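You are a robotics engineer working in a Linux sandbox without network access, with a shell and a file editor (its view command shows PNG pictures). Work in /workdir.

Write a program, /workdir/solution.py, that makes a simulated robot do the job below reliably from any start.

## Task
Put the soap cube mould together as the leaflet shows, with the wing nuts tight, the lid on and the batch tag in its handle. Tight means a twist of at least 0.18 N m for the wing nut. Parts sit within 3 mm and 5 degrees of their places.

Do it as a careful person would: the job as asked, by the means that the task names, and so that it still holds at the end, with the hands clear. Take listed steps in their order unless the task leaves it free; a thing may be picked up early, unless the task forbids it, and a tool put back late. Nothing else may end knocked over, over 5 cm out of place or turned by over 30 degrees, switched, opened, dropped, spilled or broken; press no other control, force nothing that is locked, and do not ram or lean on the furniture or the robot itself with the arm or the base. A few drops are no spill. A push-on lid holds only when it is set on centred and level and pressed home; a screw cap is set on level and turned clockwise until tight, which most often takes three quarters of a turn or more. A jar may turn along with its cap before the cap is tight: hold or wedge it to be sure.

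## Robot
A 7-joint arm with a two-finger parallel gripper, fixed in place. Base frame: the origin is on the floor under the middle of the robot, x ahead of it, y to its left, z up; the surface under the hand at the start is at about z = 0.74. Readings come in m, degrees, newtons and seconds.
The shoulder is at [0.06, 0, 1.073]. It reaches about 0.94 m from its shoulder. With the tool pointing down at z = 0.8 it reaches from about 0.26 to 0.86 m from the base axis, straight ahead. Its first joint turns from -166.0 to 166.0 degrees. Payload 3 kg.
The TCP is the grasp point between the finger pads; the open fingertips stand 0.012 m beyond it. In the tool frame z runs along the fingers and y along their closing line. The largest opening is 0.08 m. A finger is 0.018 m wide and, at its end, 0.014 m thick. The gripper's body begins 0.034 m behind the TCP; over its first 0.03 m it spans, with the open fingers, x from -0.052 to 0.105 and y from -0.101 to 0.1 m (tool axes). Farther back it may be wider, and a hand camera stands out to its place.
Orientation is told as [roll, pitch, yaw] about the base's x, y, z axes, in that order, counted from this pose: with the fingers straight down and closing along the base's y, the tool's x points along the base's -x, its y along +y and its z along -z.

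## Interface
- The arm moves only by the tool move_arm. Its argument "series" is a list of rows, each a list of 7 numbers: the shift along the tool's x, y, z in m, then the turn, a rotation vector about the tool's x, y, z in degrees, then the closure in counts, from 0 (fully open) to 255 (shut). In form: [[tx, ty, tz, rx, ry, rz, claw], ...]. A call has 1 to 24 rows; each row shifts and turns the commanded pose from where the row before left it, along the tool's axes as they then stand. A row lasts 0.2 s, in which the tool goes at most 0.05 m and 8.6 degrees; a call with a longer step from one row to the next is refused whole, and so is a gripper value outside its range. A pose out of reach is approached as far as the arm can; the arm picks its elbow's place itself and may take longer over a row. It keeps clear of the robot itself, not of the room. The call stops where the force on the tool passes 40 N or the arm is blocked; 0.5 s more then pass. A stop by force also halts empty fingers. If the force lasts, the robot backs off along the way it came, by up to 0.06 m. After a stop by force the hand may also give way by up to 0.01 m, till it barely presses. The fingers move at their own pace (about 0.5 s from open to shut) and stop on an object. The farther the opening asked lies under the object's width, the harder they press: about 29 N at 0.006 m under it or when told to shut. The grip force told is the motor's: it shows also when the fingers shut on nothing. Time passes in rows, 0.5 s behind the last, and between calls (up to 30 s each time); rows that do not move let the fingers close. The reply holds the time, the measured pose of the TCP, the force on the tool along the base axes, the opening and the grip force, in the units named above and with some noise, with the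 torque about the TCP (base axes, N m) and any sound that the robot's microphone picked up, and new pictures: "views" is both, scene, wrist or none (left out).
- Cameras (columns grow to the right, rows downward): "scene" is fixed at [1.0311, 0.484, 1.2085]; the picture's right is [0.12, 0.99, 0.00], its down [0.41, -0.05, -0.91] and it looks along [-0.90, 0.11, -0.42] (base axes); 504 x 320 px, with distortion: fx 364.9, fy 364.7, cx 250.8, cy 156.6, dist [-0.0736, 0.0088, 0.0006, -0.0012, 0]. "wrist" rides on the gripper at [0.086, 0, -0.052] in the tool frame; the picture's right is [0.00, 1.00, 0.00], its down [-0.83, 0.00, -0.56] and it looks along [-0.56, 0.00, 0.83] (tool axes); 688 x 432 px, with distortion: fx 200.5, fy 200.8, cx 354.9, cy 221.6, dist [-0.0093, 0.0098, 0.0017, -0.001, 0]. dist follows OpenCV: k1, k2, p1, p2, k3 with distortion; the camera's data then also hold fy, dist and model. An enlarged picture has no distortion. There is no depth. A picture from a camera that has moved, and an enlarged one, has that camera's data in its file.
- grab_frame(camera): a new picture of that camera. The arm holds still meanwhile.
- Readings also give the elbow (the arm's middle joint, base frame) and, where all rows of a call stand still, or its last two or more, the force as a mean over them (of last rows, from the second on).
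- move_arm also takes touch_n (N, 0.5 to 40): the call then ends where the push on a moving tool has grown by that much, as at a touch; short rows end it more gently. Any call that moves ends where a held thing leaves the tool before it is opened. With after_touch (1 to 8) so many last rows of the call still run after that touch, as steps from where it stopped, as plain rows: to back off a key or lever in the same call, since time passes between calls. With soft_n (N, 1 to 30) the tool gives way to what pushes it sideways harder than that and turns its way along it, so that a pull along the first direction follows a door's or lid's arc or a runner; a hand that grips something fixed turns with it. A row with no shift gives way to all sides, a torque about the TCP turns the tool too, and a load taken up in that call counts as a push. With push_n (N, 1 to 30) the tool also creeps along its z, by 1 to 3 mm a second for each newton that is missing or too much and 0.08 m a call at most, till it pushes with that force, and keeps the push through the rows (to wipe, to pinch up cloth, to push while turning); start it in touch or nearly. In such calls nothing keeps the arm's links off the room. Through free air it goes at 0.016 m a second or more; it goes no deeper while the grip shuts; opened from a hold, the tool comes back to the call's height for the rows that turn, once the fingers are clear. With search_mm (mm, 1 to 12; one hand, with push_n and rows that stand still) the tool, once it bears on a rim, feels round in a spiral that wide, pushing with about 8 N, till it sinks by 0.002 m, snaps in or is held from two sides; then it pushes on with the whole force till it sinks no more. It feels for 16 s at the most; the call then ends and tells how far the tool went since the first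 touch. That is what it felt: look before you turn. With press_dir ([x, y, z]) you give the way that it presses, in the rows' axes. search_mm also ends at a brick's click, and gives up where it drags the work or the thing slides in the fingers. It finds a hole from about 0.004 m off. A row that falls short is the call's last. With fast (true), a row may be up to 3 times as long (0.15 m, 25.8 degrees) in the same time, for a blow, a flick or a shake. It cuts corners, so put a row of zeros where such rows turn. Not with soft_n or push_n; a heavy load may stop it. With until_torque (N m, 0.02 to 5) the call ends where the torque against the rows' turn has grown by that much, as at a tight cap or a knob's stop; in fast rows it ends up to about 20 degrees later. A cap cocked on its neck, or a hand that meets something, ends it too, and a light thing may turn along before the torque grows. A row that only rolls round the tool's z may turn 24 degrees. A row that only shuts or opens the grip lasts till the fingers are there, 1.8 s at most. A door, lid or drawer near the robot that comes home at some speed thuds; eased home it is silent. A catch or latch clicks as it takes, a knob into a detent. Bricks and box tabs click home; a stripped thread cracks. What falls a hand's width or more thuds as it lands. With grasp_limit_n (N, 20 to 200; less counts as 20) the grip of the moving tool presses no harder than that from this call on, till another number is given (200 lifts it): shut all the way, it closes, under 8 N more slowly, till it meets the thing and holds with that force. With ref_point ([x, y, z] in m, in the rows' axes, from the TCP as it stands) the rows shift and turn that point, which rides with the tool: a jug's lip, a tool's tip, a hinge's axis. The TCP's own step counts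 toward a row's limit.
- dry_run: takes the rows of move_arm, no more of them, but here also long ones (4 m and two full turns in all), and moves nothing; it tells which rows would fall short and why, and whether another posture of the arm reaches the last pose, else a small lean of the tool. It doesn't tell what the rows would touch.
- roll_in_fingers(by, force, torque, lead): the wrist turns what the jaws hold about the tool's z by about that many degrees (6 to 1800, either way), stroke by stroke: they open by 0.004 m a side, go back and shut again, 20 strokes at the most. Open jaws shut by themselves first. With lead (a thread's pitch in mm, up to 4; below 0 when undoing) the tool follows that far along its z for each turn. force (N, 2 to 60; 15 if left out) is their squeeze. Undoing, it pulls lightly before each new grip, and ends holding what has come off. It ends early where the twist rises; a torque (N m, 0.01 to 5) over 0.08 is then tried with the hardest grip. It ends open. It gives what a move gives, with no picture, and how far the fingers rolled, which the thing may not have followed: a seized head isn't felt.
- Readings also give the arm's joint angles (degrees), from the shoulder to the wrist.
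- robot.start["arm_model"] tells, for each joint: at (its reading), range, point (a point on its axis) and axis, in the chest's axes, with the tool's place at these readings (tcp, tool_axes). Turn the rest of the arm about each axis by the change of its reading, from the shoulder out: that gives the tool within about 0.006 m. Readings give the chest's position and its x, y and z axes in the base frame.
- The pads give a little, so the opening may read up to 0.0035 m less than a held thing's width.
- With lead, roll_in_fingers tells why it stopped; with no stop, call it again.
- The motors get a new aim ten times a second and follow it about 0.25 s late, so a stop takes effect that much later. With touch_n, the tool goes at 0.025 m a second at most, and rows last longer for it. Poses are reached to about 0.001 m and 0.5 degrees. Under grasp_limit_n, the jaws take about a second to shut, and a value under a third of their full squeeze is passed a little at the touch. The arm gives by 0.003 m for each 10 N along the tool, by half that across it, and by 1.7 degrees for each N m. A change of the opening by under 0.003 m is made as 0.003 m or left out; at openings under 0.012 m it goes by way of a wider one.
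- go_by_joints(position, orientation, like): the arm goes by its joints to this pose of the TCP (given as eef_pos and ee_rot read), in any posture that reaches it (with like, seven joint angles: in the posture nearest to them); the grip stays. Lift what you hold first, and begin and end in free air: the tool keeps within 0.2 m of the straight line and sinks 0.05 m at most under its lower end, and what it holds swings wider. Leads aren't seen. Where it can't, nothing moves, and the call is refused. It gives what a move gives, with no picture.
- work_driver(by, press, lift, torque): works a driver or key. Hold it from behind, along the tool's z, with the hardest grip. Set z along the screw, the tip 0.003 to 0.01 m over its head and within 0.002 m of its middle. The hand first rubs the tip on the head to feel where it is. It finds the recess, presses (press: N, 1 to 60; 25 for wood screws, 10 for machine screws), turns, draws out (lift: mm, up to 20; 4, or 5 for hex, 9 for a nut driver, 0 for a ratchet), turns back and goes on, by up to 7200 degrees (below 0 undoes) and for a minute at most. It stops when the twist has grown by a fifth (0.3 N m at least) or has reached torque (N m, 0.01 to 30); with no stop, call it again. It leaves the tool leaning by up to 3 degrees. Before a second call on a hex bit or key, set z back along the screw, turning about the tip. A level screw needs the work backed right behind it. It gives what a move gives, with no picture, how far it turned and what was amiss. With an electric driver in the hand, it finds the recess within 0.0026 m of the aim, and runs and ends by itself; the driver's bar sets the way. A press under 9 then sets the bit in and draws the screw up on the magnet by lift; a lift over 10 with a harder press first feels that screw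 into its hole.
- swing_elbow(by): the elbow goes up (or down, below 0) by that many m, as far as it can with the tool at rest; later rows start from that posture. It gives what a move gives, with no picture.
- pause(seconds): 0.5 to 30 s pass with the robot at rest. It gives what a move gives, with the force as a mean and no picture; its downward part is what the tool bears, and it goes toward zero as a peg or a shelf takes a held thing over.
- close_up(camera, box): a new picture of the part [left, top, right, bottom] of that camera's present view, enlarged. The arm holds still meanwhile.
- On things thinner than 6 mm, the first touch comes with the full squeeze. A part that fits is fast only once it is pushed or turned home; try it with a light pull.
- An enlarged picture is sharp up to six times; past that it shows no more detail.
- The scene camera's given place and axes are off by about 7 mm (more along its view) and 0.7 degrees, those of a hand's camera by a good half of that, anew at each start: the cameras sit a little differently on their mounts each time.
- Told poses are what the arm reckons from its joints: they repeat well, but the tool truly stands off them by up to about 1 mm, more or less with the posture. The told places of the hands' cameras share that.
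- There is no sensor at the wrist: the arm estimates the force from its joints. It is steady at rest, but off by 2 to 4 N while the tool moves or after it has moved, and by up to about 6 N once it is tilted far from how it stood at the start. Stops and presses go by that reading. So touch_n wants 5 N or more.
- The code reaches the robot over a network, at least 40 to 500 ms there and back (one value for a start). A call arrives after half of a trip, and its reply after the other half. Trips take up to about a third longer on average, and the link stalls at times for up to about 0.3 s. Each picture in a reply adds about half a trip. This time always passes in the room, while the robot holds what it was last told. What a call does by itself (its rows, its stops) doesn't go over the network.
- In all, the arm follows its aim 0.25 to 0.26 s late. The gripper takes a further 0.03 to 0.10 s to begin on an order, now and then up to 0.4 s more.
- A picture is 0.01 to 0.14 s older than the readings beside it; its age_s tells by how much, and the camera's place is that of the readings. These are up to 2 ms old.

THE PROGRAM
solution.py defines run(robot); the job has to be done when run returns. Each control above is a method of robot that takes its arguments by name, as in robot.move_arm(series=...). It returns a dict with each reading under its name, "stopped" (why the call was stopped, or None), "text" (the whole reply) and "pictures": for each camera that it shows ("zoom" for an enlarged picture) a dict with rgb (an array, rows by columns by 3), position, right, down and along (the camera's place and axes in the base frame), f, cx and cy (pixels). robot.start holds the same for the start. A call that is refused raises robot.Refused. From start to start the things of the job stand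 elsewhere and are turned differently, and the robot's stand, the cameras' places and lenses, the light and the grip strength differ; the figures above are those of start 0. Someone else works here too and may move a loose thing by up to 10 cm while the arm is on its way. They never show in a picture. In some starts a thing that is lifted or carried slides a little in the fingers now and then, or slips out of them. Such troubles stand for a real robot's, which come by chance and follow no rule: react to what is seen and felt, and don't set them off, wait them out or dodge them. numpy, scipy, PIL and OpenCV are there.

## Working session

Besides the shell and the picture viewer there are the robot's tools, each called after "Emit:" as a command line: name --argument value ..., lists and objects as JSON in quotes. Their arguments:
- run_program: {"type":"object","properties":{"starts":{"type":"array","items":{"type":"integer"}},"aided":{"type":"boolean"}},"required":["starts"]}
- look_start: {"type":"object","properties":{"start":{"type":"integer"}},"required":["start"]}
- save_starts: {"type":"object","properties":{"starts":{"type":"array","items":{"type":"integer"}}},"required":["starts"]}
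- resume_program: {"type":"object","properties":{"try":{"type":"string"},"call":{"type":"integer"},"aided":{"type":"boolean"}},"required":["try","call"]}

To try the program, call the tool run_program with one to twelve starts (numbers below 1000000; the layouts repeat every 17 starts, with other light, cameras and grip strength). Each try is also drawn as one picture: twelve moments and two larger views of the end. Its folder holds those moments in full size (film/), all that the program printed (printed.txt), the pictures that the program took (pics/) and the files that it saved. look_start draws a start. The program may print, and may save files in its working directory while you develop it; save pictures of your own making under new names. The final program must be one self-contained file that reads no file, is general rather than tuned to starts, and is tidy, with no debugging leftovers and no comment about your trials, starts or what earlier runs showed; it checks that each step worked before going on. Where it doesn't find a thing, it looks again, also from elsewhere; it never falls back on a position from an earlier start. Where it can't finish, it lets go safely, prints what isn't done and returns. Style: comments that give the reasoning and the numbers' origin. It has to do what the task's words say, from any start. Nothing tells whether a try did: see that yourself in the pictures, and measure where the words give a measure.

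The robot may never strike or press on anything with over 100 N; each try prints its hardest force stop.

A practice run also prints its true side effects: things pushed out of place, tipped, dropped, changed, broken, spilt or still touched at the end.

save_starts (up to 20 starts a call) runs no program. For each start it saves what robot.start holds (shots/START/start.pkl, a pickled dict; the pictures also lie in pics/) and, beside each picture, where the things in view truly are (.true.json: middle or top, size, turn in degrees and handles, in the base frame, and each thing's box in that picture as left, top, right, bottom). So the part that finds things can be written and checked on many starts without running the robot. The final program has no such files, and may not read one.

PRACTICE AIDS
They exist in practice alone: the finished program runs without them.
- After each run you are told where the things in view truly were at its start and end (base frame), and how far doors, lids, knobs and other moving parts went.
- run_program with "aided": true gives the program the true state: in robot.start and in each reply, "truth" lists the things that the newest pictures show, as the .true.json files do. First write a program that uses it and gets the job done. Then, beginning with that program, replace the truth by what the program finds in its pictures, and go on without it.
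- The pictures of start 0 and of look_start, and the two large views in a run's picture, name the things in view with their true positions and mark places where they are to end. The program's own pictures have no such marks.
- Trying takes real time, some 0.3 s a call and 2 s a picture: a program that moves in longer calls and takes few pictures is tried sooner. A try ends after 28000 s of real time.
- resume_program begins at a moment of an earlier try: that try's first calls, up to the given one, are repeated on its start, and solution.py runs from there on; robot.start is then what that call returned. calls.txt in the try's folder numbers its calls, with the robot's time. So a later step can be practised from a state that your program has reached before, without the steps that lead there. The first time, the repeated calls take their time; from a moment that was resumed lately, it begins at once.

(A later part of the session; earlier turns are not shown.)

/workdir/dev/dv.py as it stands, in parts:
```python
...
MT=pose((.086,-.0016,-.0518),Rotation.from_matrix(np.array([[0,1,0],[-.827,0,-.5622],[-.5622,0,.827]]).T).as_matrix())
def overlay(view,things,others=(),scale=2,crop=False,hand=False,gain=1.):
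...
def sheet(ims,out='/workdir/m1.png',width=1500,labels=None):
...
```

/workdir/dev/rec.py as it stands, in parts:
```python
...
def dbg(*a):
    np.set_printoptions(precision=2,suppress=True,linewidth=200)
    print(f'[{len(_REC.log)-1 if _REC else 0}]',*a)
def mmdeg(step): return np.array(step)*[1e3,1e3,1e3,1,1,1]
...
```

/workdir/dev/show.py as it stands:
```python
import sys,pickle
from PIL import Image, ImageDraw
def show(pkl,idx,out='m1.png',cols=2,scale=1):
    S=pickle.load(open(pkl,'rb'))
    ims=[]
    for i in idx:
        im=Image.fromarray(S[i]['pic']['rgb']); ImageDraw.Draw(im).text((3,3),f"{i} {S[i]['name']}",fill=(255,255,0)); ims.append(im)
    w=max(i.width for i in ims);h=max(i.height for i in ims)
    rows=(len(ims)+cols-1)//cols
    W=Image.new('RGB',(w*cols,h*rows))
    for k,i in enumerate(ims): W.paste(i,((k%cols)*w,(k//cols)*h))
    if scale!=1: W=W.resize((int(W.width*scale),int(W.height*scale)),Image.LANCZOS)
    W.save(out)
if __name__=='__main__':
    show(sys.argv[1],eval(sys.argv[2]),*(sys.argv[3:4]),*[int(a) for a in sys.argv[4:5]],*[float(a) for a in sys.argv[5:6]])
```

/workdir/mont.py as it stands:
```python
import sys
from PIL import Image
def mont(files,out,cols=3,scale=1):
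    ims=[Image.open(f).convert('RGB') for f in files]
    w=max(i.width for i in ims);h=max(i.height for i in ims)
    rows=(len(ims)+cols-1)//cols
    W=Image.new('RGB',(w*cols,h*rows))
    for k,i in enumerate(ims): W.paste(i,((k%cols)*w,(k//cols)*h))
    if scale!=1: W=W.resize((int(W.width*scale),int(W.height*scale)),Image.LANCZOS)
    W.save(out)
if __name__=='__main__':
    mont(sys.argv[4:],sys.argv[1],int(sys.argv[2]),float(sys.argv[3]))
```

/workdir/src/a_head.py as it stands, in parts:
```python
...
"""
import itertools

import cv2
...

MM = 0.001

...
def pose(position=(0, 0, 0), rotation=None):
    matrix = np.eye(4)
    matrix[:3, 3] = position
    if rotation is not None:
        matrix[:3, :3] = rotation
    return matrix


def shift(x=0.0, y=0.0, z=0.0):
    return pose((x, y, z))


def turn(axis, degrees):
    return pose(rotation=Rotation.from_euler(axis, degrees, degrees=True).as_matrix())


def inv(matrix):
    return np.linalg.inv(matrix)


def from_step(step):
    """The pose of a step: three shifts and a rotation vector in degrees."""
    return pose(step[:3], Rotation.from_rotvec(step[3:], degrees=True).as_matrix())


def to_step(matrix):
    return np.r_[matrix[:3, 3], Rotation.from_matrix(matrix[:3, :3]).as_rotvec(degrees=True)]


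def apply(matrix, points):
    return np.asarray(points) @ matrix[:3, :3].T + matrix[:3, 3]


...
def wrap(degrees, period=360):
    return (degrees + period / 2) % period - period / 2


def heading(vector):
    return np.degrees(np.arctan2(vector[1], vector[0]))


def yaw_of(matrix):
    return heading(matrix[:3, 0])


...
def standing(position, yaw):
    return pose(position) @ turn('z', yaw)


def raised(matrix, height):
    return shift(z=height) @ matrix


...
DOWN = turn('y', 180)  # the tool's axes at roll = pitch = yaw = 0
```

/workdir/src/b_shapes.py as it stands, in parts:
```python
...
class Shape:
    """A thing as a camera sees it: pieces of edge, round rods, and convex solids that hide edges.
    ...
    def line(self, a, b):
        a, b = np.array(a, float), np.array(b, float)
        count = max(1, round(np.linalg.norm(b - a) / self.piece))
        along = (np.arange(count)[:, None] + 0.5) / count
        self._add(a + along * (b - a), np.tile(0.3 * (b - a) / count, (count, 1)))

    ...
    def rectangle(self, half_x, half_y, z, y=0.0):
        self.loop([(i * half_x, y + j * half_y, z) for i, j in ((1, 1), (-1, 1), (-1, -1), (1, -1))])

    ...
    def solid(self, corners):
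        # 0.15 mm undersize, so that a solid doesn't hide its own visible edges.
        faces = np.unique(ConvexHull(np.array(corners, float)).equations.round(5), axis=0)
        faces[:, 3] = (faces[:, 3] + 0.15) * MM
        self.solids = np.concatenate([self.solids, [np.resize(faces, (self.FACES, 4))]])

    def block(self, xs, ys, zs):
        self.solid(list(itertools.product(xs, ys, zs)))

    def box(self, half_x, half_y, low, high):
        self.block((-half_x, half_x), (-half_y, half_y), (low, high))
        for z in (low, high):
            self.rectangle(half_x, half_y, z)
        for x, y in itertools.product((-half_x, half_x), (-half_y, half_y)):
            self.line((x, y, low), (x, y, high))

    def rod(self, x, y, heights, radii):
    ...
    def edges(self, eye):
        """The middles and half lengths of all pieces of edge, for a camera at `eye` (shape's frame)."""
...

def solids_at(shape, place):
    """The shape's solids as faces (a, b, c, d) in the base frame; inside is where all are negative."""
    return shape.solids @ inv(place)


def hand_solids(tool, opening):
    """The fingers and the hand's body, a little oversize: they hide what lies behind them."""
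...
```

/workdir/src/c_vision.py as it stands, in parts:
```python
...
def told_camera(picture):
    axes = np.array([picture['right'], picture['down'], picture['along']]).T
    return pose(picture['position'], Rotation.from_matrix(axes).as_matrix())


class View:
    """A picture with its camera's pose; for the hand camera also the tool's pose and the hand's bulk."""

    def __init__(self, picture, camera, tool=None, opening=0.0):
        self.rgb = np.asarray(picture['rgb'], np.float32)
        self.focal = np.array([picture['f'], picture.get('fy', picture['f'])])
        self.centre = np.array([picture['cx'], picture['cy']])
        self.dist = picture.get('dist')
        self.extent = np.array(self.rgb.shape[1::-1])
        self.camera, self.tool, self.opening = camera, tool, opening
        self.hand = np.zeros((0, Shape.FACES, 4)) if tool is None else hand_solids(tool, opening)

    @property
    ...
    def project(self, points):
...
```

```bash
cd /workdir && python3 -c "
import pickle
L=pickle.load(open('runs/008_start14/rec.pkl','rb'))
print(L[0][2].keys()); print(L[0][2]['arm_model'])
for i in (1,2,27,28): print(L[i][0],{k:(v if k!='series' else len(v)) for k,v in L[i][1].items()}); print(L[i][2]['text'])
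"
```

```text
dict_keys(['stopped', 'text', 't', 'eef_pos', 'ee_rot', 'wrist_force', 'wrist_torque', 'gripper_width', 'gripper_force', 'joint angles', 'elbow', 'chest position', 'chest axes', 'truth', 'pictures', 'arm_model'])
{'at': [73.01, -13.74, 33.82, 136.54, 9.25, 55.27, 100.83], 'range': [[-164.0, 164.0], [-99.0, 99.0], [-164.0, 164.0], [6.0, 174.0], [-164.0, 164.0], [-33.0, 179.0], [-209.0, 119.0]], 'point': [[0.06, 0.0, 0.0], [0.06, 0.0, 0.0], [0.0381, -0.0718, 0.307], [0.0136, 0.0053, 0.3232], [-0.0671, 0.3585, 0.1716], [-0.0671, 0.3585, 0.1716], [-0.0835, 0.445, 0.0646]], 'axis': [[0.0, 0.0, 1.0], [-0.9564, 0.2922, 0.0], [-0.0694, -0.2271, 0.9714], [-0.9525, -0.2744, -0.1322], [-0.1536, 0.8076, -0.5693], [-0.9824, -0.1869, -0.0001], [0.0, 0.0004, -1.0]], 'slides': [False, False, False, False, False, False, False], 'tcp': [-0.0835, 0.4451, -0.0354], 'tool_axes': [[-1.0, 0.001, 0.0], [0.001, 1.0, 0.0004], [0.0, 0.0004, -1.0]]}
go_by_joints {'position': [0.165, 0.7779460135510691, 0.9], 'orientation': [0.0, -1.2722218725854067e-14, 180.0], 'like': [82.32140364242741, 25.0, 0.0, 105.0, 0.0, 50.0, -97.67859635757259]}
t: 5.5
eef_pos: [0.1647, 0.7779, 0.9]
ee_rot: [0.2, -0.3, 179.9]
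wrist_force: [0.7, 0.1, 0.4]
wrist_torque: [0.09, 0.32, -0.02]
gripper_width: 0.08
gripper_force: 0.1
joint angles: [79.9, 57.5, 4.5, 54.5, -3.8, 68.4, -96.2]
elbow: [0.1079, 0.3071, 1.1741]
chest position: [0.0001, -0.0001, 1.073]
chest axes: [[1.0, 0.0, 0.0], [0.0, 1.0, 0.0], [0.0, 0.0, 1.0]]
move_arm {'series': 2}
t: 6.7
eef_pos: [0.1647, 0.7777, 0.8849]
ee_rot: [0.2, -0.3, 179.8]
wrist_force: [-0.9, 0.2, 0.7]
wrist_torque: [-0.08, 0.06, -0.04]
gripper_width: 0.08
gripper_force: 0.0
joint angles: [79.8, 58.4, 4.6, 55.0, -4.0, 67.0, -96.1]
elbow: [0.1091, 0.309, 1.168]
joints allow a turn about the tool's z of: [230.0, -120.0]
chest position: [0.0001, -0.0001, 1.073]
chest axes: [[1.0, 0.0, 0.0], [0.0, 1.0, 0.0], [0.0, 0.0, 1.0]]
move_arm {'series': 1}
t: 53.3
eef_pos: [0.0002, 0.7204, 0.92]
ee_rot: [-0.1, -0.1, 89.9]
wrist_force: [-0.5, 0.0, 0.4]
mean force: [-0.37, 0.13, 0.13]
wrist_torque: [-0.1, 0.24, -0.23]
gripper_width: 0.0
gripper_force: 26.8
joint angles: [93.4, 39.9, 1.8, 82.5, -1.5, 57.6, 5.7]
elbow: [0.0421, 0.2648, 1.2631]
joints allow a turn about the tool's z of: [130.0, -230.0]
chest position: [0.0001, -0.0001, 1.073]
chest axes: [[1.0, 0.0, 0.0], [0.0, 1.0, 0.0], [0.0, 0.0, 1.0]]
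move_arm {'series': 5, 'touch_n': 8}
t: 60.0
eef_pos: [0.0003, 0.7202, 0.7711]
ee_rot: [-0.1, -0.1, 89.9]
wrist_force: [-0.3, -1.6, 0.7]
wrist_torque: [0.17, 0.21, -0.13]
gripper_width: 0.0
gripper_force: 27.3
joint angles: [92.9, 54.2, 2.4, 80.8, -2.9, 44.9, 6.5]
elbow: [0.0409, 0.3041, 1.191]
joints allow a turn about the tool's z of: [130.0, -240.0]
chest position: [0.0001, -0.0001, 1.073]
chest axes: [[1.0, 0.0, 0.0], [0.0, 1.0, 0.0], [0.0, 0.0, 1.0]]
```

```bash
cd /workdir && python3 -c "
import pickle
S=pickle.load(open('runs/006_start0/shots.pkl','rb')); print([(i,s['name']) for i,s in enumerate(S)])
" && python3 dev/show.py runs/006_start0/shots.pkl "[0,4,5,7,8,9]" m1.png 3 1; ls runs/008_start14/pics; python3 mont.py m2.png 2 1 runs/008_start14/pics/*zoom.png
```

```text
[(0, 'c100'), (1, 'c200'), (2, 'c230'), (3, 'c245'), (4, 'c255'), (5, 's255'), (6, 'c0'), (7, 's0'), (8, 's'), (9, 's')]
000_scene.json
000_scene.png
000_wrist.json
000_wrist.png
053_zoom.json
053_zoom.png
```

View /workdir/m1.png

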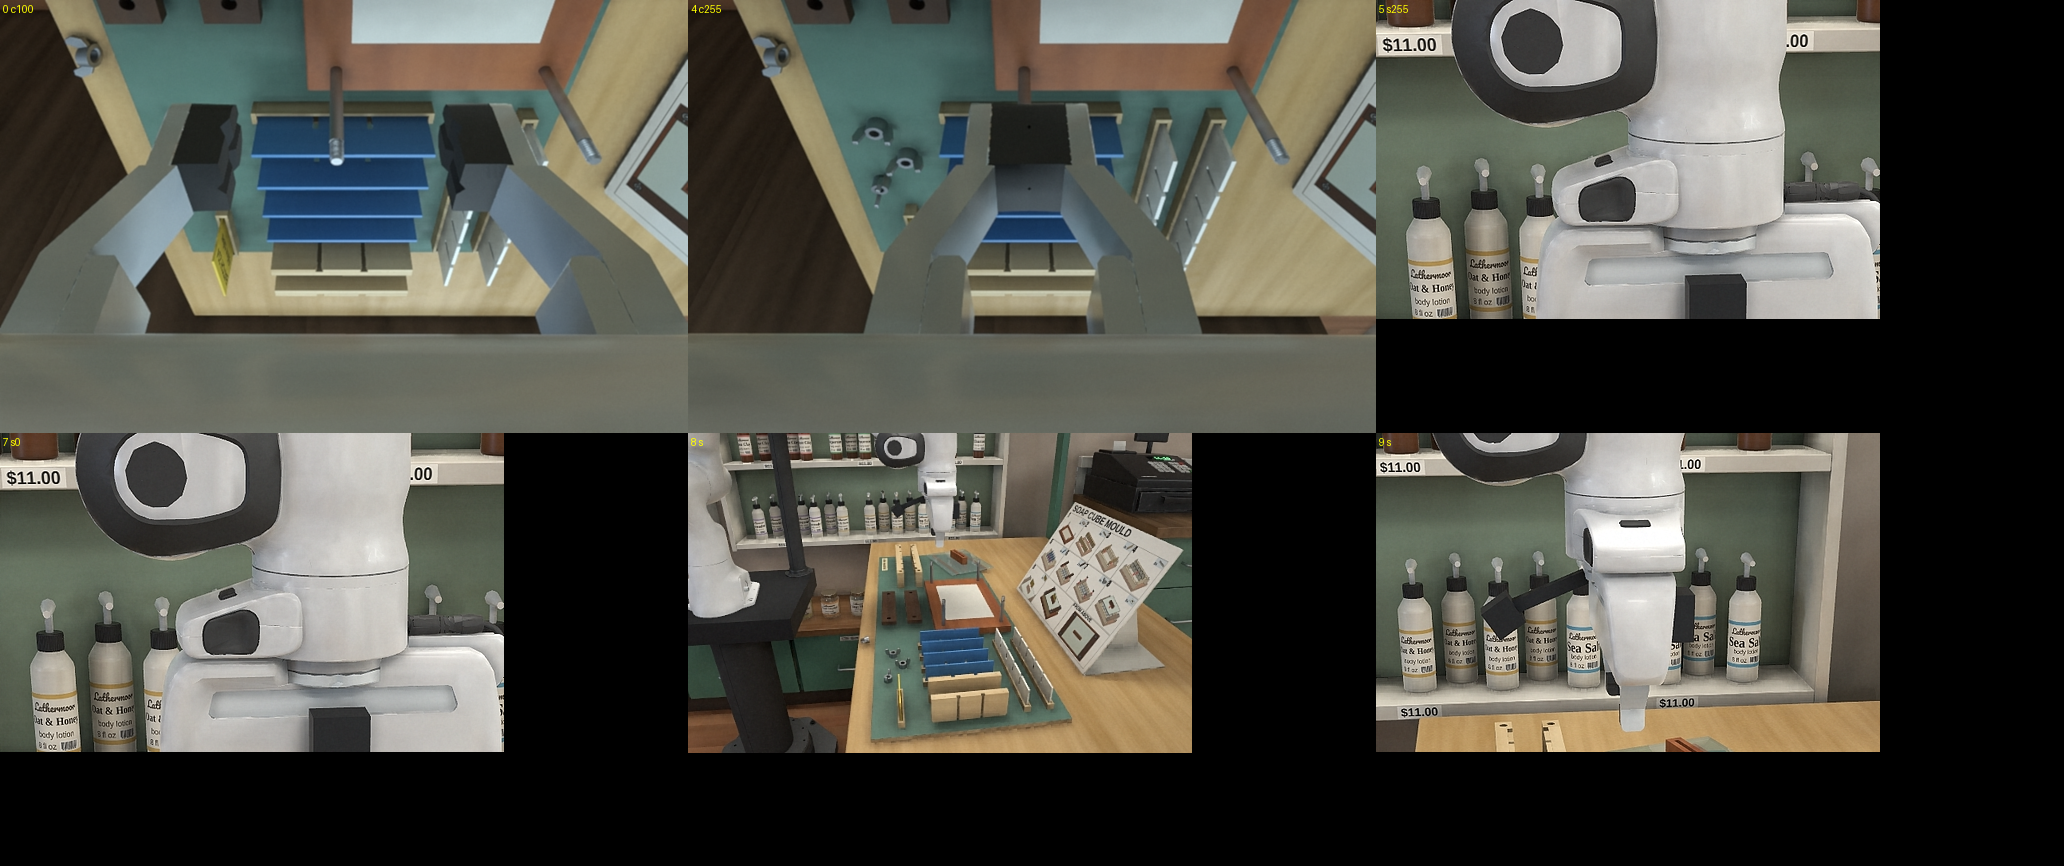

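View /workdir/m2.png

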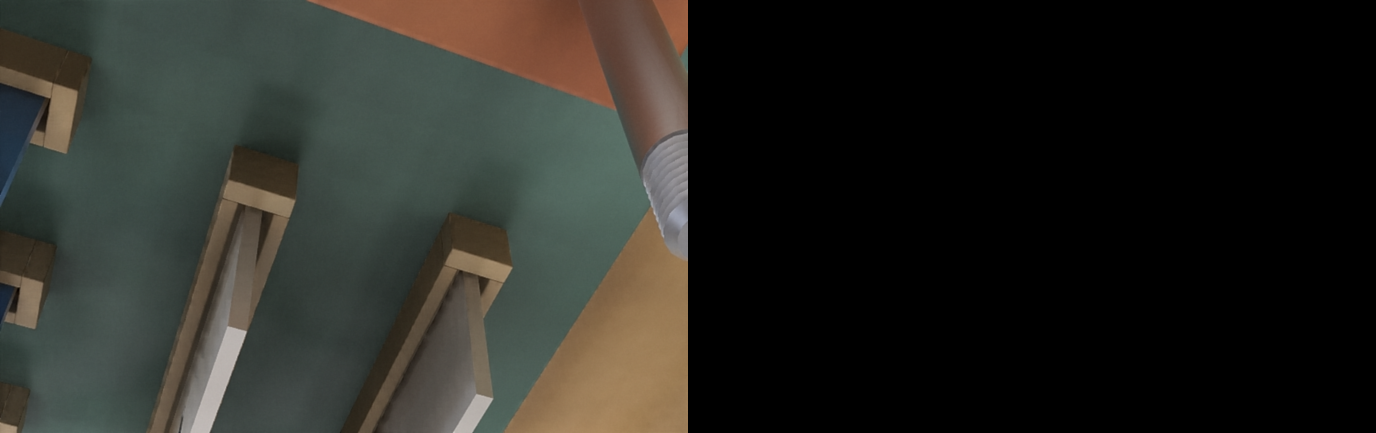

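```bash
cd /workdir && cat > dev/t5.py <<'E'
from dv import *
S=np.array([.06,0,1.073])
def spare(T):
    w=T[:3,3]-.207*T[:3,2]-S; a=w@T[:3,2]; b=np.sqrt(w@w-a*a); return .7194-np.hypot(a,b-.088)
for name,c,yaw in (('L2',(.482,.793),-1),('L6',(.46,.80),0),('L7',(.443,.799),-2),('L16',(.51,.75),0)):
    P=standing((*c,.749),yaw)
    for x,dz in ((-.1035,0),(-.095,0)):
        print(name,x)
        for roll in (0,4,7,10,13):
            print('  roll',roll,[round(1e3*spare(P@shift(z=.004)@turn('x',roll)@shift(x,0,.040+dz)@turn('y',-p)@DOWN),1) for p in (0,10,15,20,25,30,35,40,50)])
E
cd dev && python3 t5.py
```

```text
L2 -0.1035
  roll 0 [np.float64(-52.3), np.float64(-41.2), np.float64(-36.5), np.float64(-32.5), np.float64(-29.1), np.float64(-26.4), np.float64(-24.4), np.float64(-23.0), np.float64(-22.3)]
  roll 4 [np.float64(-37.1), np.float64(-26.4), np.float64(-22.1), np.float64(-18.4), np.float64(-15.5), np.float64(-13.4), np.float64(-11.9), np.float64(-11.2), np.float64(-12.0)]
  roll 7 [np.float64(-26.2), np.float64(-15.8), np.float64(-11.7), np.float64(-8.4), np.float64(-5.8), np.float64(-4.1), np.float64(-3.1), np.float64(-2.8), np.float64(-4.6)]
  roll 10 [np.float64(-15.7), np.float64(-5.6), np.float64(-1.8), np.float64(1.2), np.float64(3.4), np.float64(4.8), np.float64(5.4), np.float64(5.3), np.float64(2.5)]
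  roll 13 [np.float64(-5.7), np.float64(4.0), np.float64(7.6), np.float64(10.3), np.float64(12.2), np.float64(13.3), np.float64(13.5), np.float64(12.9), np.float64(9.3)]
L2 -0.095
  roll 0 [np.float64(-55.4), np.float64(-43.9), np.float64(-39.1), np.float64(-34.9), np.float64(-31.4), np.float64(-28.6), np.float64(-26.4), np.float64(-25.0), np.float64(-24.1)]
  roll 4 [np.float64(-40.2), np.float64(-29.2), np.float64(-24.7), np.float64(-21.0), np.float64(-17.9), np.float64(-15.6), np.float64(-14.1), np.float64(-13.3), np.float64(-13.8)]
  roll 7 [np.float64(-29.3), np.float64(-18.6), np.float64(-14.4), np.float64(-11.0), np.float64(-8.3), np.float64(-6.4), np.float64(-5.2), np.float64(-4.9), np.float64(-6.5)]
  roll 10 [np.float64(-18.9), np.float64(-8.5), np.float64(-4.6), np.float64(-1.4), np.float64(0.9), np.float64(2.5), np.float64(3.2), np.float64(3.1), np.float64(0.6)]
  roll 13 [np.float64(-8.9), np.float64(1.1), np.float64(4.8), np.float64(7.6), np.float64(9.7), np.float64(10.8), np.float64(11.2), np.float64(10.8), np.float64(7.4)]
L6 -0.1035
  roll 0 [np.float64(-49.3), np.float64(-38.4), np.float64(-33.9), np.float64(-30.0), np.float64(-26.7), np.float64(-24.1), np.float64(-22.2), np.float64(-21.0), np.float64(-20.5)]
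  roll 4 [np.float64(-34.0), np.float64(-23.6), np.float64(-19.4), np.float64(-15.9), np.float64(-13.1), np.float64(-11.1), np.float64(-9.7), np.float64(-9.2), np.float64(-10.2)]
  roll 7 [np.float64(-23.1), np.float64(-12.9), np.float64(-9.0), np.float64(-5.8), np.float64(-3.4), np.float64(-1.7), np.float64(-0.8), np.float64(-0.7), np.float64(-2.7)]
  roll 10 [np.float64(-12.5), np.float64(-2.7), np.float64(1.0), np.float64(3.9), np.float64(5.9), np.float64(7.2), np.float64(7.7), np.float64(7.4), np.float64(4.4)]
  roll 13 [np.float64(-2.5), np.float64(6.9), np.float64(10.4), np.float64(13.0), np.float64(14.8), np.float64(15.7), np.float64(15.8), np.float64(15.1), np.float64(11.3)]
L6 -0.095
  roll 0 [np.float64(-52.2), np.float64(-41.1), np.float64(-36.4), np.float64(-32.4), np.float64(-29.0), np.float64(-26.3), np.float64(-24.2), np.float64(-22.9), np.float64(-22.2)]
  roll 4 [np.float64(-37.0), np.float64(-26.3), np.float64(-22.0), np.float64(-18.3), np.float64(-15.4), np.float64(-13.3), np.float64(-11.8), np.float64(-11.1), np.float64(-11.9)]
  roll 7 [np.float64(-26.1), np.float64(-15.7), np.float64(-11.6), np.float64(-8.3), np.float64(-5.7), np.float64(-3.9), np.float64(-2.9), np.float64(-2.7), np.float64(-4.5)]
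  roll 10 [np.float64(-15.6), np.float64(-5.5), np.float64(-1.7), np.float64(1.3), np.float64(3.5), np.float64(5.0), np.float64(5.6), np.float64(5.4), np.float64(2.6)]
  roll 13 [np.float64(-5.6), np.float64(4.1), np.float64(7.7), np.float64(10.4), np.float64(12.3), np.float64(13.4), np.float64(13.6), np.float64(13.1), np.float64(9.4)]
L7 -0.1035
  roll 0 [np.float64(-46.0), np.float64(-36.9), np.float64(-33.2), np.float64(-30.1), np.float64(-27.7), np.float64(-25.8), np.float64(-24.6), np.float64(-24.1), np.float64(-24.8)]
  roll 4 [np.float64(-30.5), np.float64(-21.8), np.float64(-18.4), np.float64(-15.7), np.float64(-13.7), np.float64(-12.4), np.float64(-11.8), np.float64(-11.9), np.float64(-14.2)]
  roll 7 [np.float64(-19.3), np.float64(-10.9), np.float64(-7.7), np.float64(-5.3), np.float64(-3.7), np.float64(-2.8), np.float64(-2.6), np.float64(-3.1), np.float64(-6.5)]
  roll 10 [np.float64(-8.6), np.float64(-0.5), np.float64(2.4), np.float64(4.6), np.float64(5.9), np.float64(6.5), np.float64(6.3), np.float64(5.3), np.float64(1.0)]
  roll 13 [np.float64(1.6), np.float64(9.4), np.float64(12.1), np.float64(14.0), np.float64(15.0), np.float64(15.2), np.float64(14.7), np.float64(13.3), np.float64(8.1)]
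L7 -0.095
  roll 0 [np.float64(-48.5), np.float64(-39.1), np.float64(-35.3), np.float64(-32.1), np.float64(-29.5), np.float64(-27.5), np.float64(-26.1), np.float64(-25.4), np.float64(-26.0)]
  roll 4 [np.float64(-33.1), np.float64(-24.0), np.float64(-20.5), np.float64(-17.7), np.float64(-15.5), np.float64(-14.1), np.float64(-13.4), np.float64(-13.3), np.float64(-15.4)]
  roll 7 [np.float64(-21.9), np.float64(-13.2), np.float64(-9.9), np.float64(-7.4), np.float64(-5.6), np.float64(-4.5), np.float64(-4.2), np.float64(-4.6), np.float64(-7.7)]
  roll 10 [np.float64(-11.2), np.float64(-2.8), np.float64(0.2), np.float64(2.5), np.float64(4.0), np.float64(4.7), np.float64(4.6), np.float64(3.7), np.float64(-0.3)]
  roll 13 [np.float64(-1.0), np.float64(7.1), np.float64(9.9), np.float64(11.9), np.float64(13.0), np.float64(13.4), np.float64(13.0), np.float64(11.7), np.float64(6.8)]
L16 -0.1035
  roll 0 [np.float64(-22.4), np.float64(-9.2), np.float64(-3.5), np.float64(1.4), np.float64(5.6), np.float64(9.1), np.float64(11.9), np.float64(13.9), np.float64(15.7)]
  roll 4 [np.float64(-7.7), np.float64(5.1), np.float64(10.4), np.float64(14.9), np.float64(18.7), np.float64(21.6), np.float64(23.8), np.float64(25.1), np.float64(25.5)]
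  roll 7 [np.float64(2.9), np.float64(15.4), np.float64(20.4), np.float64(24.6), np.float64(27.9), np.float64(30.5), np.float64(32.2), np.float64(33.1), np.float64(32.6)]
  roll 10 [np.float64(13.1), np.float64(25.1), np.float64(29.9), np.float64(33.7), np.float64(36.8), np.float64(38.9), np.float64(40.3), np.float64(40.8), np.float64(39.3)]
  roll 13 [np.float64(22.7), np.float64(34.4), np.float64(38.8), np.float64(42.4), np.float64(45.1), np.float64(46.9), np.float64(47.9), np.float64(48.0), np.float64(45.7)]
L16 -0.095
  roll 0 [np.float64(-26.0), np.float64(-12.5), np.float64(-6.7), np.float64(-1.6), np.float64(2.8), np.float64(6.4), np.float64(9.3), np.float64(11.4), np.float64(13.4)]
  roll 4 [np.float64(-11.3), np.float64(1.8), np.float64(7.2), np.float64(11.8), np.float64(15.7), np.float64(18.8), np.float64(21.1), np.float64(22.5), np.float64(23.2)]
  roll 7 [np.float64(-0.8), np.float64(11.9), np.float64(17.1), np.float64(21.4), np.float64(24.9), np.float64(27.6), np.float64(29.5), np.float64(30.5), np.float64(30.1)]
  roll 10 [np.float64(9.3), np.float64(21.7), np.float64(26.6), np.float64(30.6), np.float64(33.7), np.float64(36.0), np.float64(37.4), np.float64(38.1), np.float64(36.8)]
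  roll 13 [np.float64(19.0), np.float64(30.9), np.float64(35.5), np.float64(39.2), np.float64(42.0), np.float64(43.9), np.float64(45.0), np.float64(45.2), np.float64(43.1)]
```

```bash
cd /workdir && python3 - <<'E'
import re
p='src/b_shapes.py'; s=open(p).read()
i=s.index('def solids_at(')
s=s[:i]+'''@functools.lru_cache
def draw_hand(opening):
    """The hand in the tool's frame, for an opening in mm. The last solid is the camera on its stalk."""
    shape = Shape('hand', (0, 0, 0))
    inner = opening / 2
    for side in (-1, 1):
        shape.prism((-9.3, 9.3), (side * inner, side * (inner + 14.5)), (-7, 12.3))
        shape.solid([(x, side * (inner + y), z)
                     for x in (-11, 11) for y, z in ((8, -6), (15, -6), (27, -27), (27, -34), (10, -34))])
    shape.prism((-32, 32), (-101, 101), (-110, -34))
    shape.prism((-52, -32), (-25, 25), (-110, -40))
    shape.prism((32, 105), (-45, 45), (-90, -38))
    return shape


def solids_at(shape, place):
    """The shape's solids as faces (a, b, c, d) in the base frame; inside is where all are negative."""
    return shape.solids @ inv(place)


def gap_between(thing, others):
    """About the least distance from a thing to the others, each a shape with its place."""
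    def least(points, solids):
        depths = (points @ solids[..., :3].reshape(-1, 3).T).reshape(len(points), -1, Shape.FACES) + solids[..., 3]
        return depths.max(axis=2).min()

    points, solids = apply(thing[1], thing[0].points), solids_at(*thing)
    return min((min(least(points, solids_at(shape, place)), least(apply(place, shape.points), solids))
                for shape, place in others), default=1.0)
'''
s=s.replace('''    def box(self, half_x, half_y, low, high):
        self.block((-half_x, half_x), (-half_y, half_y), (low, high))
        for z in (low, high):
            self.rectangle(half_x, half_y, z)
        for x, y in itertools.product((-half_x, half_x), (-half_y, half_y)):
            self.line((x, y, low), (x, y, high))
''','''    def prism(self, xs, ys, zs):
        """A block with all its edges."""
        self.block(xs, ys, zs)
        for a, b in itertools.combinations(itertools.product(xs, ys, zs), 2):
            if np.count_nonzero(np.subtract(a, b)) == 1:
                self.line(a, b)

    def box(self, half_x, half_y, low, high):
        self.prism((-half_x, half_x), (-half_y, half_y), (low, high))
''')
open(p,'w').write(s)
p='src/a_head.py'; s=open(p).read()
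s=s.replace('import itertools\n','import functools\nimport itertools\n')
open(p,'w').write(s)
p='src/c_vision.py'; s=open(p).read()
s=s.replace('''    """A picture with its camera's pose; for the hand camera also the tool's pose and the hand's bulk."""

    def __init__(self, picture, camera, tool=None, opening=0.0):''','''    """A picture with its camera's pose, the tool's pose at the time, and the hand's bulk in it."""

    def __init__(self, picture, camera, tool=None, opening=0.0):''')
s=s.replace('''        self.camera, self.tool, self.opening = camera, tool, opening
        self.hand = np.zeros((0, Shape.FACES, 4)) if tool is None else hand_solids(tool, opening)
''','''        self.camera, self.tool = camera, tool
        self.hand = np.zeros((0, Shape.FACES, 4))
        if tool is not None:
            # 1 mm oversize, so that no edge of the hand is taken for a part's.
            solids = solids_at(draw_hand(round(opening / MM)), tool) - (0, 0, 0, MM)
            self.hand = solids[(solids @ camera[:, 3]).max(axis=1) > 0]
''')
open(p,'w').write(s)
E
cat > dev/t6.py <<'E'
from dv import *
S=pickle.load(open('/workdir/runs/006_start0/shots.pkl','rb'))
m0=np.load('m0.npy'); print(m0)
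ims=[]
for i,o in ((0,.0486),(4,0.),(6,.08)):
    pic=S[i]['pic']; C=told_camera(pic); T=C@inv(MT)
    cam=C@from_step(m0) if m0.shape==(6,) else m0
    ims.append(overlay(View(pic,cam,T,o),[],scale=1,hand=True))
sheet(ims,width=1400)
E
cd dev; grep -n "m0" *.py | head; python3 t6.py
```

```text
dims.py:64:    S=pickle.load(open('runs/005_start0/shots.pkl','rb')); m=np.load('dev/m0.npy'); E=from_step(np.r_[m[:3],np.degrees(m[3:])])
t1.py:29:np.save('dev/m0.npy',x[:6])
t2.py:4:S=pickle.load(open('/workdir/runs/005_start0/shots.pkl','rb')); m=np.load('/workdir/dev/m0.npy')
t4.py:2:S=pickle.load(open('runs/005_start0/shots.pkl','rb')); m=np.load('dev/m0.npy'); E=from_step(np.r_[m[:3],np.degrees(m[3:])])
t6.py:3:m0=np.load('m0.npy'); print(m0)
t6.py:7:    cam=C@from_step(m0) if m0.shape==(6,) else m0
[-0.    0.   -0.   -0.01 -0.    0.  ]
```

```bash
cd /workdir/dev && sed -n 1,12p t4.py | cut -c1-200; sed -i 's/cam=C@from_step(m0) if m0.shape==(6,) else m0/cam=C@from_step(np.r_[m0[:3],np.degrees(m0[3:])]); print(m0*1e3)/' t6.py && python3 t6.py
```

```text
from dv import *
S=pickle.load(open('runs/005_start0/shots.pkl','rb')); m=np.load('dev/m0.npy'); E=from_step(np.r_[m[:3],np.degrees(m[3:])])
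def vw(i):
    c=told_camera(S[i]['pic']); return View(S[i]['pic'],c@E,c@inv(MT),.08)
ims=[]
F=[.003,.003,.003,.5,.5,1]
for sh,p,yaw,idx in ((BASE,(.165,.67,.769),0,(1,3,0)),(LONG_WALL,(-.115,.565,.749),0,(7,8,6)),(SHORT_WALL,(.565,.605,.749),90,(28,)),(SHORT_WALL,(.52,.605,.749),-90,(23,)),(LONG_DIVIDER,(.46,.708,.749
    for i in idx:
        t=time.time(); v=vw(i); f=Fit([(sh,standing(p,yaw))],[v],F,search=[.003,.003,0,0,0,1 if sh is not NUT else 5])
        print(sh.name,i,mmdeg(f.step),mmdeg(f.doubt),round(f.support,2),f.count,round(time.time()-t,2))
        ims.append(overlay(v,[(sh,f.place)],crop=True,hand=i in(0,),scale=2 if sh is not NUT else 3,gain=1.3))
sheet(ims[:6],'m1.png',1900);sheet(ims[6:14],'m2.png',1900);sheet(ims[14:],'m3.png',1900)
[-0.    0.   -0.   -0.01 -0.    0.  ]
[-0.26  1.77 -3.33 -5.73 -1.28  0.55]
[-0.26  1.77 -3.33 -5.73 -1.28  0.55]
[-0.26  1.77 -3.33 -5.73 -1.28  0.55]
```

View /workdir/m1.png

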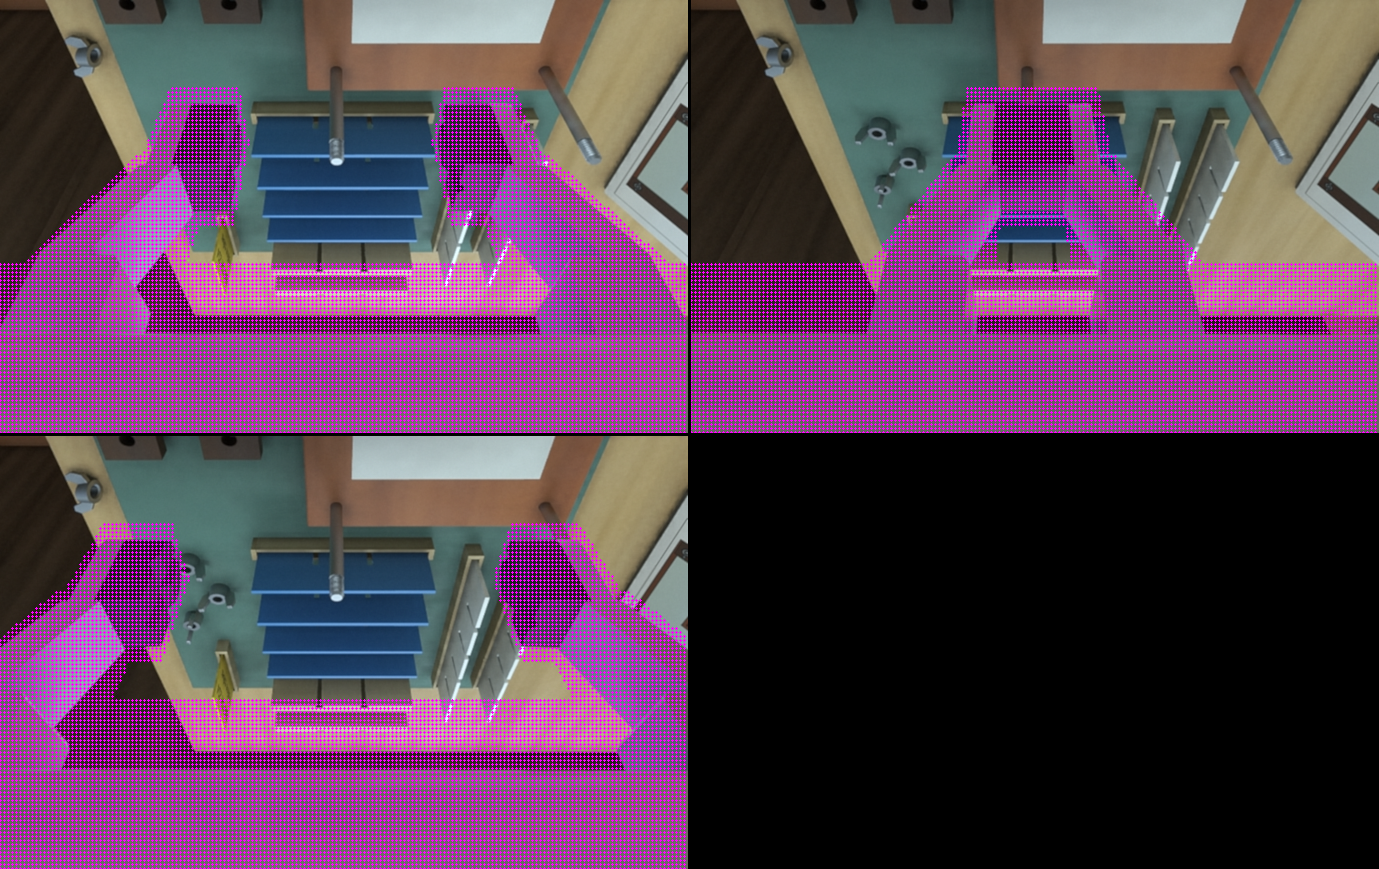

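```bash
cd /workdir && python3 - <<'E'
p='src/b_shapes.py'; s=open(p).read()
s=s.replace('''    shape.prism((-32, 32), (-101, 101), (-110, -34))
    shape.prism((-52, -32), (-25, 25), (-110, -40))
''','''    shape.prism((-21, 21), (-101, 101), (-42, -34))
    shape.prism((-32, 32), (-101, 101), (-110, -42))
    shape.prism((-52, -32), (-25, 25), (-110, -45))
''')
s=s.replace('''"""The hand in the tool's frame, for an opening in mm. The last solid is the camera on its stalk."""''','''"""The fingers, the body and the camera on its stalk, in the tool's frame; the opening is in mm."""''')
open(p,'w').write(s)
E
cat > src/d_arm.py <<'E'


# ---------------------------------------------------------------------------------------- the arm

class Trouble(Exception):
    """A step that didn't work."""


def tool_pose(position, yaw):
    """The tool pointing straight down; its hand camera then looks along `yaw`."""
    return standing(position, yaw) @ DOWN


def tool_yaw(tool):
    return yaw_of(tool @ DOWN)


class Arm:
    """Motion in the base frame, and the cameras' pictures as views."""
    ROW_SHIFT, ROW_TURN = 0.045, 8.0  # a little under what a row may do
    WIDEST = 0.08
    # From the arm's model: shoulder to wrist at full stretch, wrist to the last axis, and along that to the TCP.
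    STRETCH, WRIST_OFFSET, HAND_LENGTH = 0.7194, 0.088, 0.207
    # A held wall hangs 50 mm under the TCP and a move by joints may sink 50 mm; the studs are 97 mm high.
    TRAVEL_HEIGHT = TABLE + 0.21

    def __init__(self, robot):
        self.robot, self.claw = robot, 0
        self._read(robot.start)
        self.aim = self.tool  # the commanded pose, from which the rows count
        model = robot.start['arm_model']
        self.shoulder = np.array(robot.start['chest position']) + model['point'][0]
        self.wrist_range = model['range'][6]
        self.lenses = robot.start['pictures']
        self.told_mount = inv(self.tool) @ told_camera(self.lenses['wrist'])
        # The hand camera in the tool's frame and the scene camera in the base frame; both are calibrated later.
        self.mount, self.room_camera = self.told_mount, told_camera(self.lenses['scene'])

    def _read(self, reply):
        self.tool = pose(reply['eef_pos'], Rotation.from_euler('xyz', reply['ee_rot'], degrees=True).as_matrix()) @ DOWN
        self.force, self.torque = np.array(reply['wrist_force']), np.array(reply['wrist_torque'])
        self.opening, self.joints = reply['gripper_width'], np.array(reply['joint angles'])
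        self.reply = reply
        if reply['stopped']:
            dbg('   stopped:', reply['stopped'][:150], self.force, self.torque, self.opening)
            self.aim = self.tool
        return reply['stopped']

    def call(self, control, **arguments):
        try:
            return getattr(self.robot, control)(**arguments)
        except self.robot.Refused as refusal:
            raise Trouble(f'{control} was refused: {refusal}') from None

    # What the arm can reach

    def spare_reach(self, tool):
        """How far the arm is from its full stretch; below zero the pose is out of reach."""
        to_last_joint = tool[:3, 3] - self.HAND_LENGTH * tool[:3, 2] - self.shoulder
        along = to_last_joint @ tool[:3, 2]
        across = np.sqrt(to_last_joint @ to_last_joint - along ** 2)
        return self.STRETCH - np.hypot(along, across - self.WRIST_OFFSET)

    def bearing(self, point):
        return heading(point - self.shoulder)

    def wrist_angle(self, tool):
        """The last joint's angle with the elbow straight up, within the turn that centres on its range."""
        middle = np.mean(self.wrist_range)
        return middle + wrap(self.bearing(tool[:3, 3]) - tool_yaw(tool) - middle)

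    def wrist_room(self, tool):
        """Degrees that the last joint has left to its nearer stop."""
        angle = self.wrist_angle(tool)
        return min(angle - self.wrist_range[0], self.wrist_range[1] - angle)

    def reaches(self, tool):
        """Poses are still met to 0.5 mm at 1.5 mm from full stretch."""
        return self.spare_reach(tool) > 1.5 * MM and self.wrist_room(tool) > 12

    def within_reach(self, tool):
        """The pose, drawn in towards the shoulder as far as that is needed."""
        inward = turn('z', self.bearing(tool[:3, 3]))[:3, 0] * -MM
        while self.spare_reach(tool) < 2 * MM:
            tool = shift(*inward) @ tool
        return tool

    def overhead(self, tool):
        return self.within_reach(raised(tool, max(0.0, self.TRAVEL_HEIGHT - tool[2, 3])))

    # Motion

    def fly(self, target):
        """A move through free air, by the joints; it always ends with the elbow up."""
        like = [self.bearing(target[:3, 3]), 25, 0, 105, 0, 50, self.wrist_angle(target)]
        orientation = Rotation.from_matrix((target @ DOWN)[:3, :3]).as_euler('xyz', degrees=True)
        stopped = self._read(self.call('go_by_joints', position=target[:3, 3].tolist(),
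                                       orientation=orientation.tolist(), like=[float(angle) for angle in like]))
        self.aim = self.tool
        return stopped

    def rows(self, steps, **options):
        """Runs steps that count in the tool's own frame. Returns why the arm stopped, if it did."""
        for first in range(0, len(steps), 24):
            batch = steps[first:first + 24]
            reply = self.call('move_arm', series=[[*map(float, step), self.claw] for step in batch], **options)
            for step in batch:
                self.aim = self.aim @ from_step(step)
            if self._read(reply):
                return reply['stopped']
        return None

    def follow(self, path, rest=0, **options):
        """One row for each pose. Rows of rest at the end let the arm settle from 0.7 mm to 0.3 mm."""
        steps = [to_step(inv(a) @ b) for a, b in zip([self.aim, *path], path)]
        return self.rows(steps + [np.zeros(6)] * rest, **options)

    def move(self, *targets, speed=0.15, **options):
        """Straight moves from one target to the next."""
        path = [self.aim]
        for target in targets:
            start, whole = path[-1], to_step(inv(path[-1]) @ target)
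            count = int(max(1, np.ceil(np.linalg.norm(whole[:3]) / min(self.ROW_SHIFT, 0.2 * speed)),
                            np.ceil(np.linalg.norm(whole[3:]) / self.ROW_TURN)))
            path += [start @ from_step(whole * (k + 1) / count) for k in range(count)]
        return self.follow(path[1:], **options)

    def rise(self):
        if self.aim[2, 3] < self.TRAVEL_HEIGHT - 0.005:
            return self.move(self.overhead(self.aim))
        return None

    def travel(self, target):
        """Up, across and down to a pose in free air."""
        above = self.overhead(target)
        stopped = self.rise() or self.fly(above) or self.move(target, rest=1)
        if stopped:
            raise Trouble(f'the arm was stopped on its way: {stopped}')

    def settle(self, target):
        """Takes out what the arm is still off by. It ignores changes under 0.5 mm and 0.3 degrees,
        so a small correction goes by way of a pose 2 mm back and turned by a degree."""
        for _ in range(2):
            error = to_step(inv(self.tool) @ target)
            dbg('   settle', mmdeg(error))
            if np.linalg.norm(error[:3]) < 0.35 * MM and np.linalg.norm(error[3:]) < 0.15:
                return
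            aim = self.aim @ from_step(error)
            self.follow([aim @ shift(z=-2 * MM) @ turn('z', 1.2), aim], rest=1)

    def jaws(self, opening, **options):
        self.claw = int(np.clip(round(255 * (1 - opening / self.WIDEST)), 0, 255))
        self.rows([np.zeros(6)], **options)

    # Pictures

    def _picture(self, name, camera, points):
        """A picture, enlarged as far as it still shows these points (six times at the most)."""
        whole = View(self.lenses[name], camera)
        pixels = np.clip(whole.project(points), 0, whole.extent)
        low, high = pixels.min(axis=0), pixels.max(axis=0)
        half = whole.extent / 2 * np.clip(np.max((high - low + 12) / whole.extent), 1 / 6, 1)
        middle = np.clip((low + high) / 2, half, whole.extent - half)
        return self.call('close_up', camera=name, box=np.r_[middle - half, middle + half].tolist())['pictures']['zoom']

    def look(self, points):
        picture = self._picture('wrist', self.tool @ self.mount, points)
        tool = told_camera(picture) @ inv(self.told_mount)
        return View(picture, tool @ self.mount, tool, self.opening)

    def look_from_room(self, points):
        picture = self._picture('scene', self.room_camera, points)
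        aside = inv(told_camera(self.lenses['scene'])) @ told_camera(picture)
        return View(picture, self.room_camera @ aside, self.tool, self.opening)

    def viewpoint(self, point, yaw, away, lean=0.0, slant=20.0):
        """The tool's pose from which the hand camera sees a point `slant` degrees ahead of straight down."""
        tool = turn('z', yaw) @ turn('y', lean) @ DOWN
        sight = (turn('z', yaw) @ turn('y', -slant))[:3, :3] @ (0, 0, -away)
        return self.within_reach(shift(*(point - sight - tool[:3, :3] @ self.mount[:3, 3])) @ tool)
E
sed -i 's/^MM = 0.001$/MM = 0.001\nTABLE = 0.74  # the height of the table, as the task gives it/' src/a_head.py
python3 - <<'E'
import json
for f in ('runs/006_start0/pics','runs/007_start16/pics'):
    import glob
    for g in sorted(glob.glob('/workdir/'+f+'/*.json'))[:9]:
        d=json.load(open(g)); print(g[-16:],{k:d[k] for k in ('position','along','f','cx','cy') if k in d})
E
```

```text
s/000_scene.json {'position': [1.0311, 0.484, 1.2085], 'along': [-0.9035, 0.106, -0.4153], 'f': 364.9, 'cx': 250.8, 'cy': 156.6}
s/000_wrist.json {'position': [0.0638, 0.4427, 1.1234], 'along': [0.5624, -0.0023, -0.8269], 'f': 200.5, 'cx': 354.9, 'cy': 221.6}
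cs/059_zoom.json {'position': [0.0788, 0.5986, 0.972], 'along': [0.5625, -0.0021, -0.8268], 'f': 430.4, 'cx': 332.2, 'cy': -15.2}
cs/061_zoom.json {'position': [0.0788, 0.5986, 0.972], 'along': [0.5625, -0.0021, -0.8268], 'f': 430.4, 'cx': 332.2, 'cy': -15.2}
cs/064_zoom.json {'position': [0.0788, 0.5986, 0.972], 'along': [0.5625, -0.0021, -0.8268], 'f': 430.4, 'cx': 332.2, 'cy': -15.2}
cs/066_zoom.json {'position': [0.0788, 0.5986, 0.972], 'along': [0.5625, -0.0021, -0.8268], 'f': 430.4, 'cx': 332.2, 'cy': -15.2}
cs/068_zoom.json {'position': [0.0788, 0.5986, 0.972], 'along': [0.5624, -0.0021, -0.8268], 'f': 430.4, 'cx': 332.2, 'cy': -15.2}
cs/069_zoom.json {'position': [1.0311, 0.484, 1.2085], 'along': [-0.9035, 0.106, -0.4153], 'f': 1495.2, 'cx': 338.0, 'cy': 568.0}
cs/071_zoom.json {'position': [0.0788, 0.5986, 0.972], 'along': [0.5625, -0.0021, -0.8268], 'f': 430.4, 'cx': 332.2, 'cy': -15.2}
s/000_scene.json {'position': [0.9114, -0.0336, 1.141], 'along': [-0.671, 0.6568, -0.344], 'f': 361.3, 'cx': 250.8, 'cy': 156.6}
s/000_wrist.json {'position': [-0.1272, 0.4818, 1.1407], 'along': [0.5624, 0.0009, -0.8268], 'f': 200.5, 'cx': 354.9, 'cy': 221.6}
cs/003_zoom.json {'position': [0.2154, 0.5878, 0.9947], 'along': [0.0026, 0.5623, -0.827], 'f': 389.9, 'cx': 344.1, 'cy': 357.4}
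cs/007_zoom.json {'position': [0.2155, 0.5164, 0.9528], 'along': [-0.0045, 0.7901, -0.6129], 'f': 343.8, 'cx': 347.5, 'cy': 337.4}
cs/011_zoom.json {'position': [0.132, 0.6694, 0.9946], 'along': [0.5658, 0.0032, -0.8245], 'f': 316.4, 'cx': 343.8, 'cy': 349.9}
cs/014_zoom.json {'position': [0.2147, 0.6697, 1.009], 'along': [0.2496, 0.0017, -0.9684], 'f': 302.1, 'cx': 342.8, 'cy': 327.8}
cs/018_zoom.json {'position': [0.2159, 0.6706, 1.0092], 'along': [-0.2479, 0.0009, -0.9688], 'f': 303.1, 'cx': 343.3, 'cy': 327.3}
cs/021_zoom.json {'position': [0.2969, 0.6707, 0.9941], 'along': [-0.5628, -0.0032, -0.8266], 'f': 316.1, 'cx': 345.3, 'cy': 349.6}
cs/025_zoom.json {'position': [-0.0636, 0.5905, 1.0664], 'along': [-0.3761, -0.0, -0.9266], 'f': 294.5, 'cx': 344.5, 'cy': 325.6}
```

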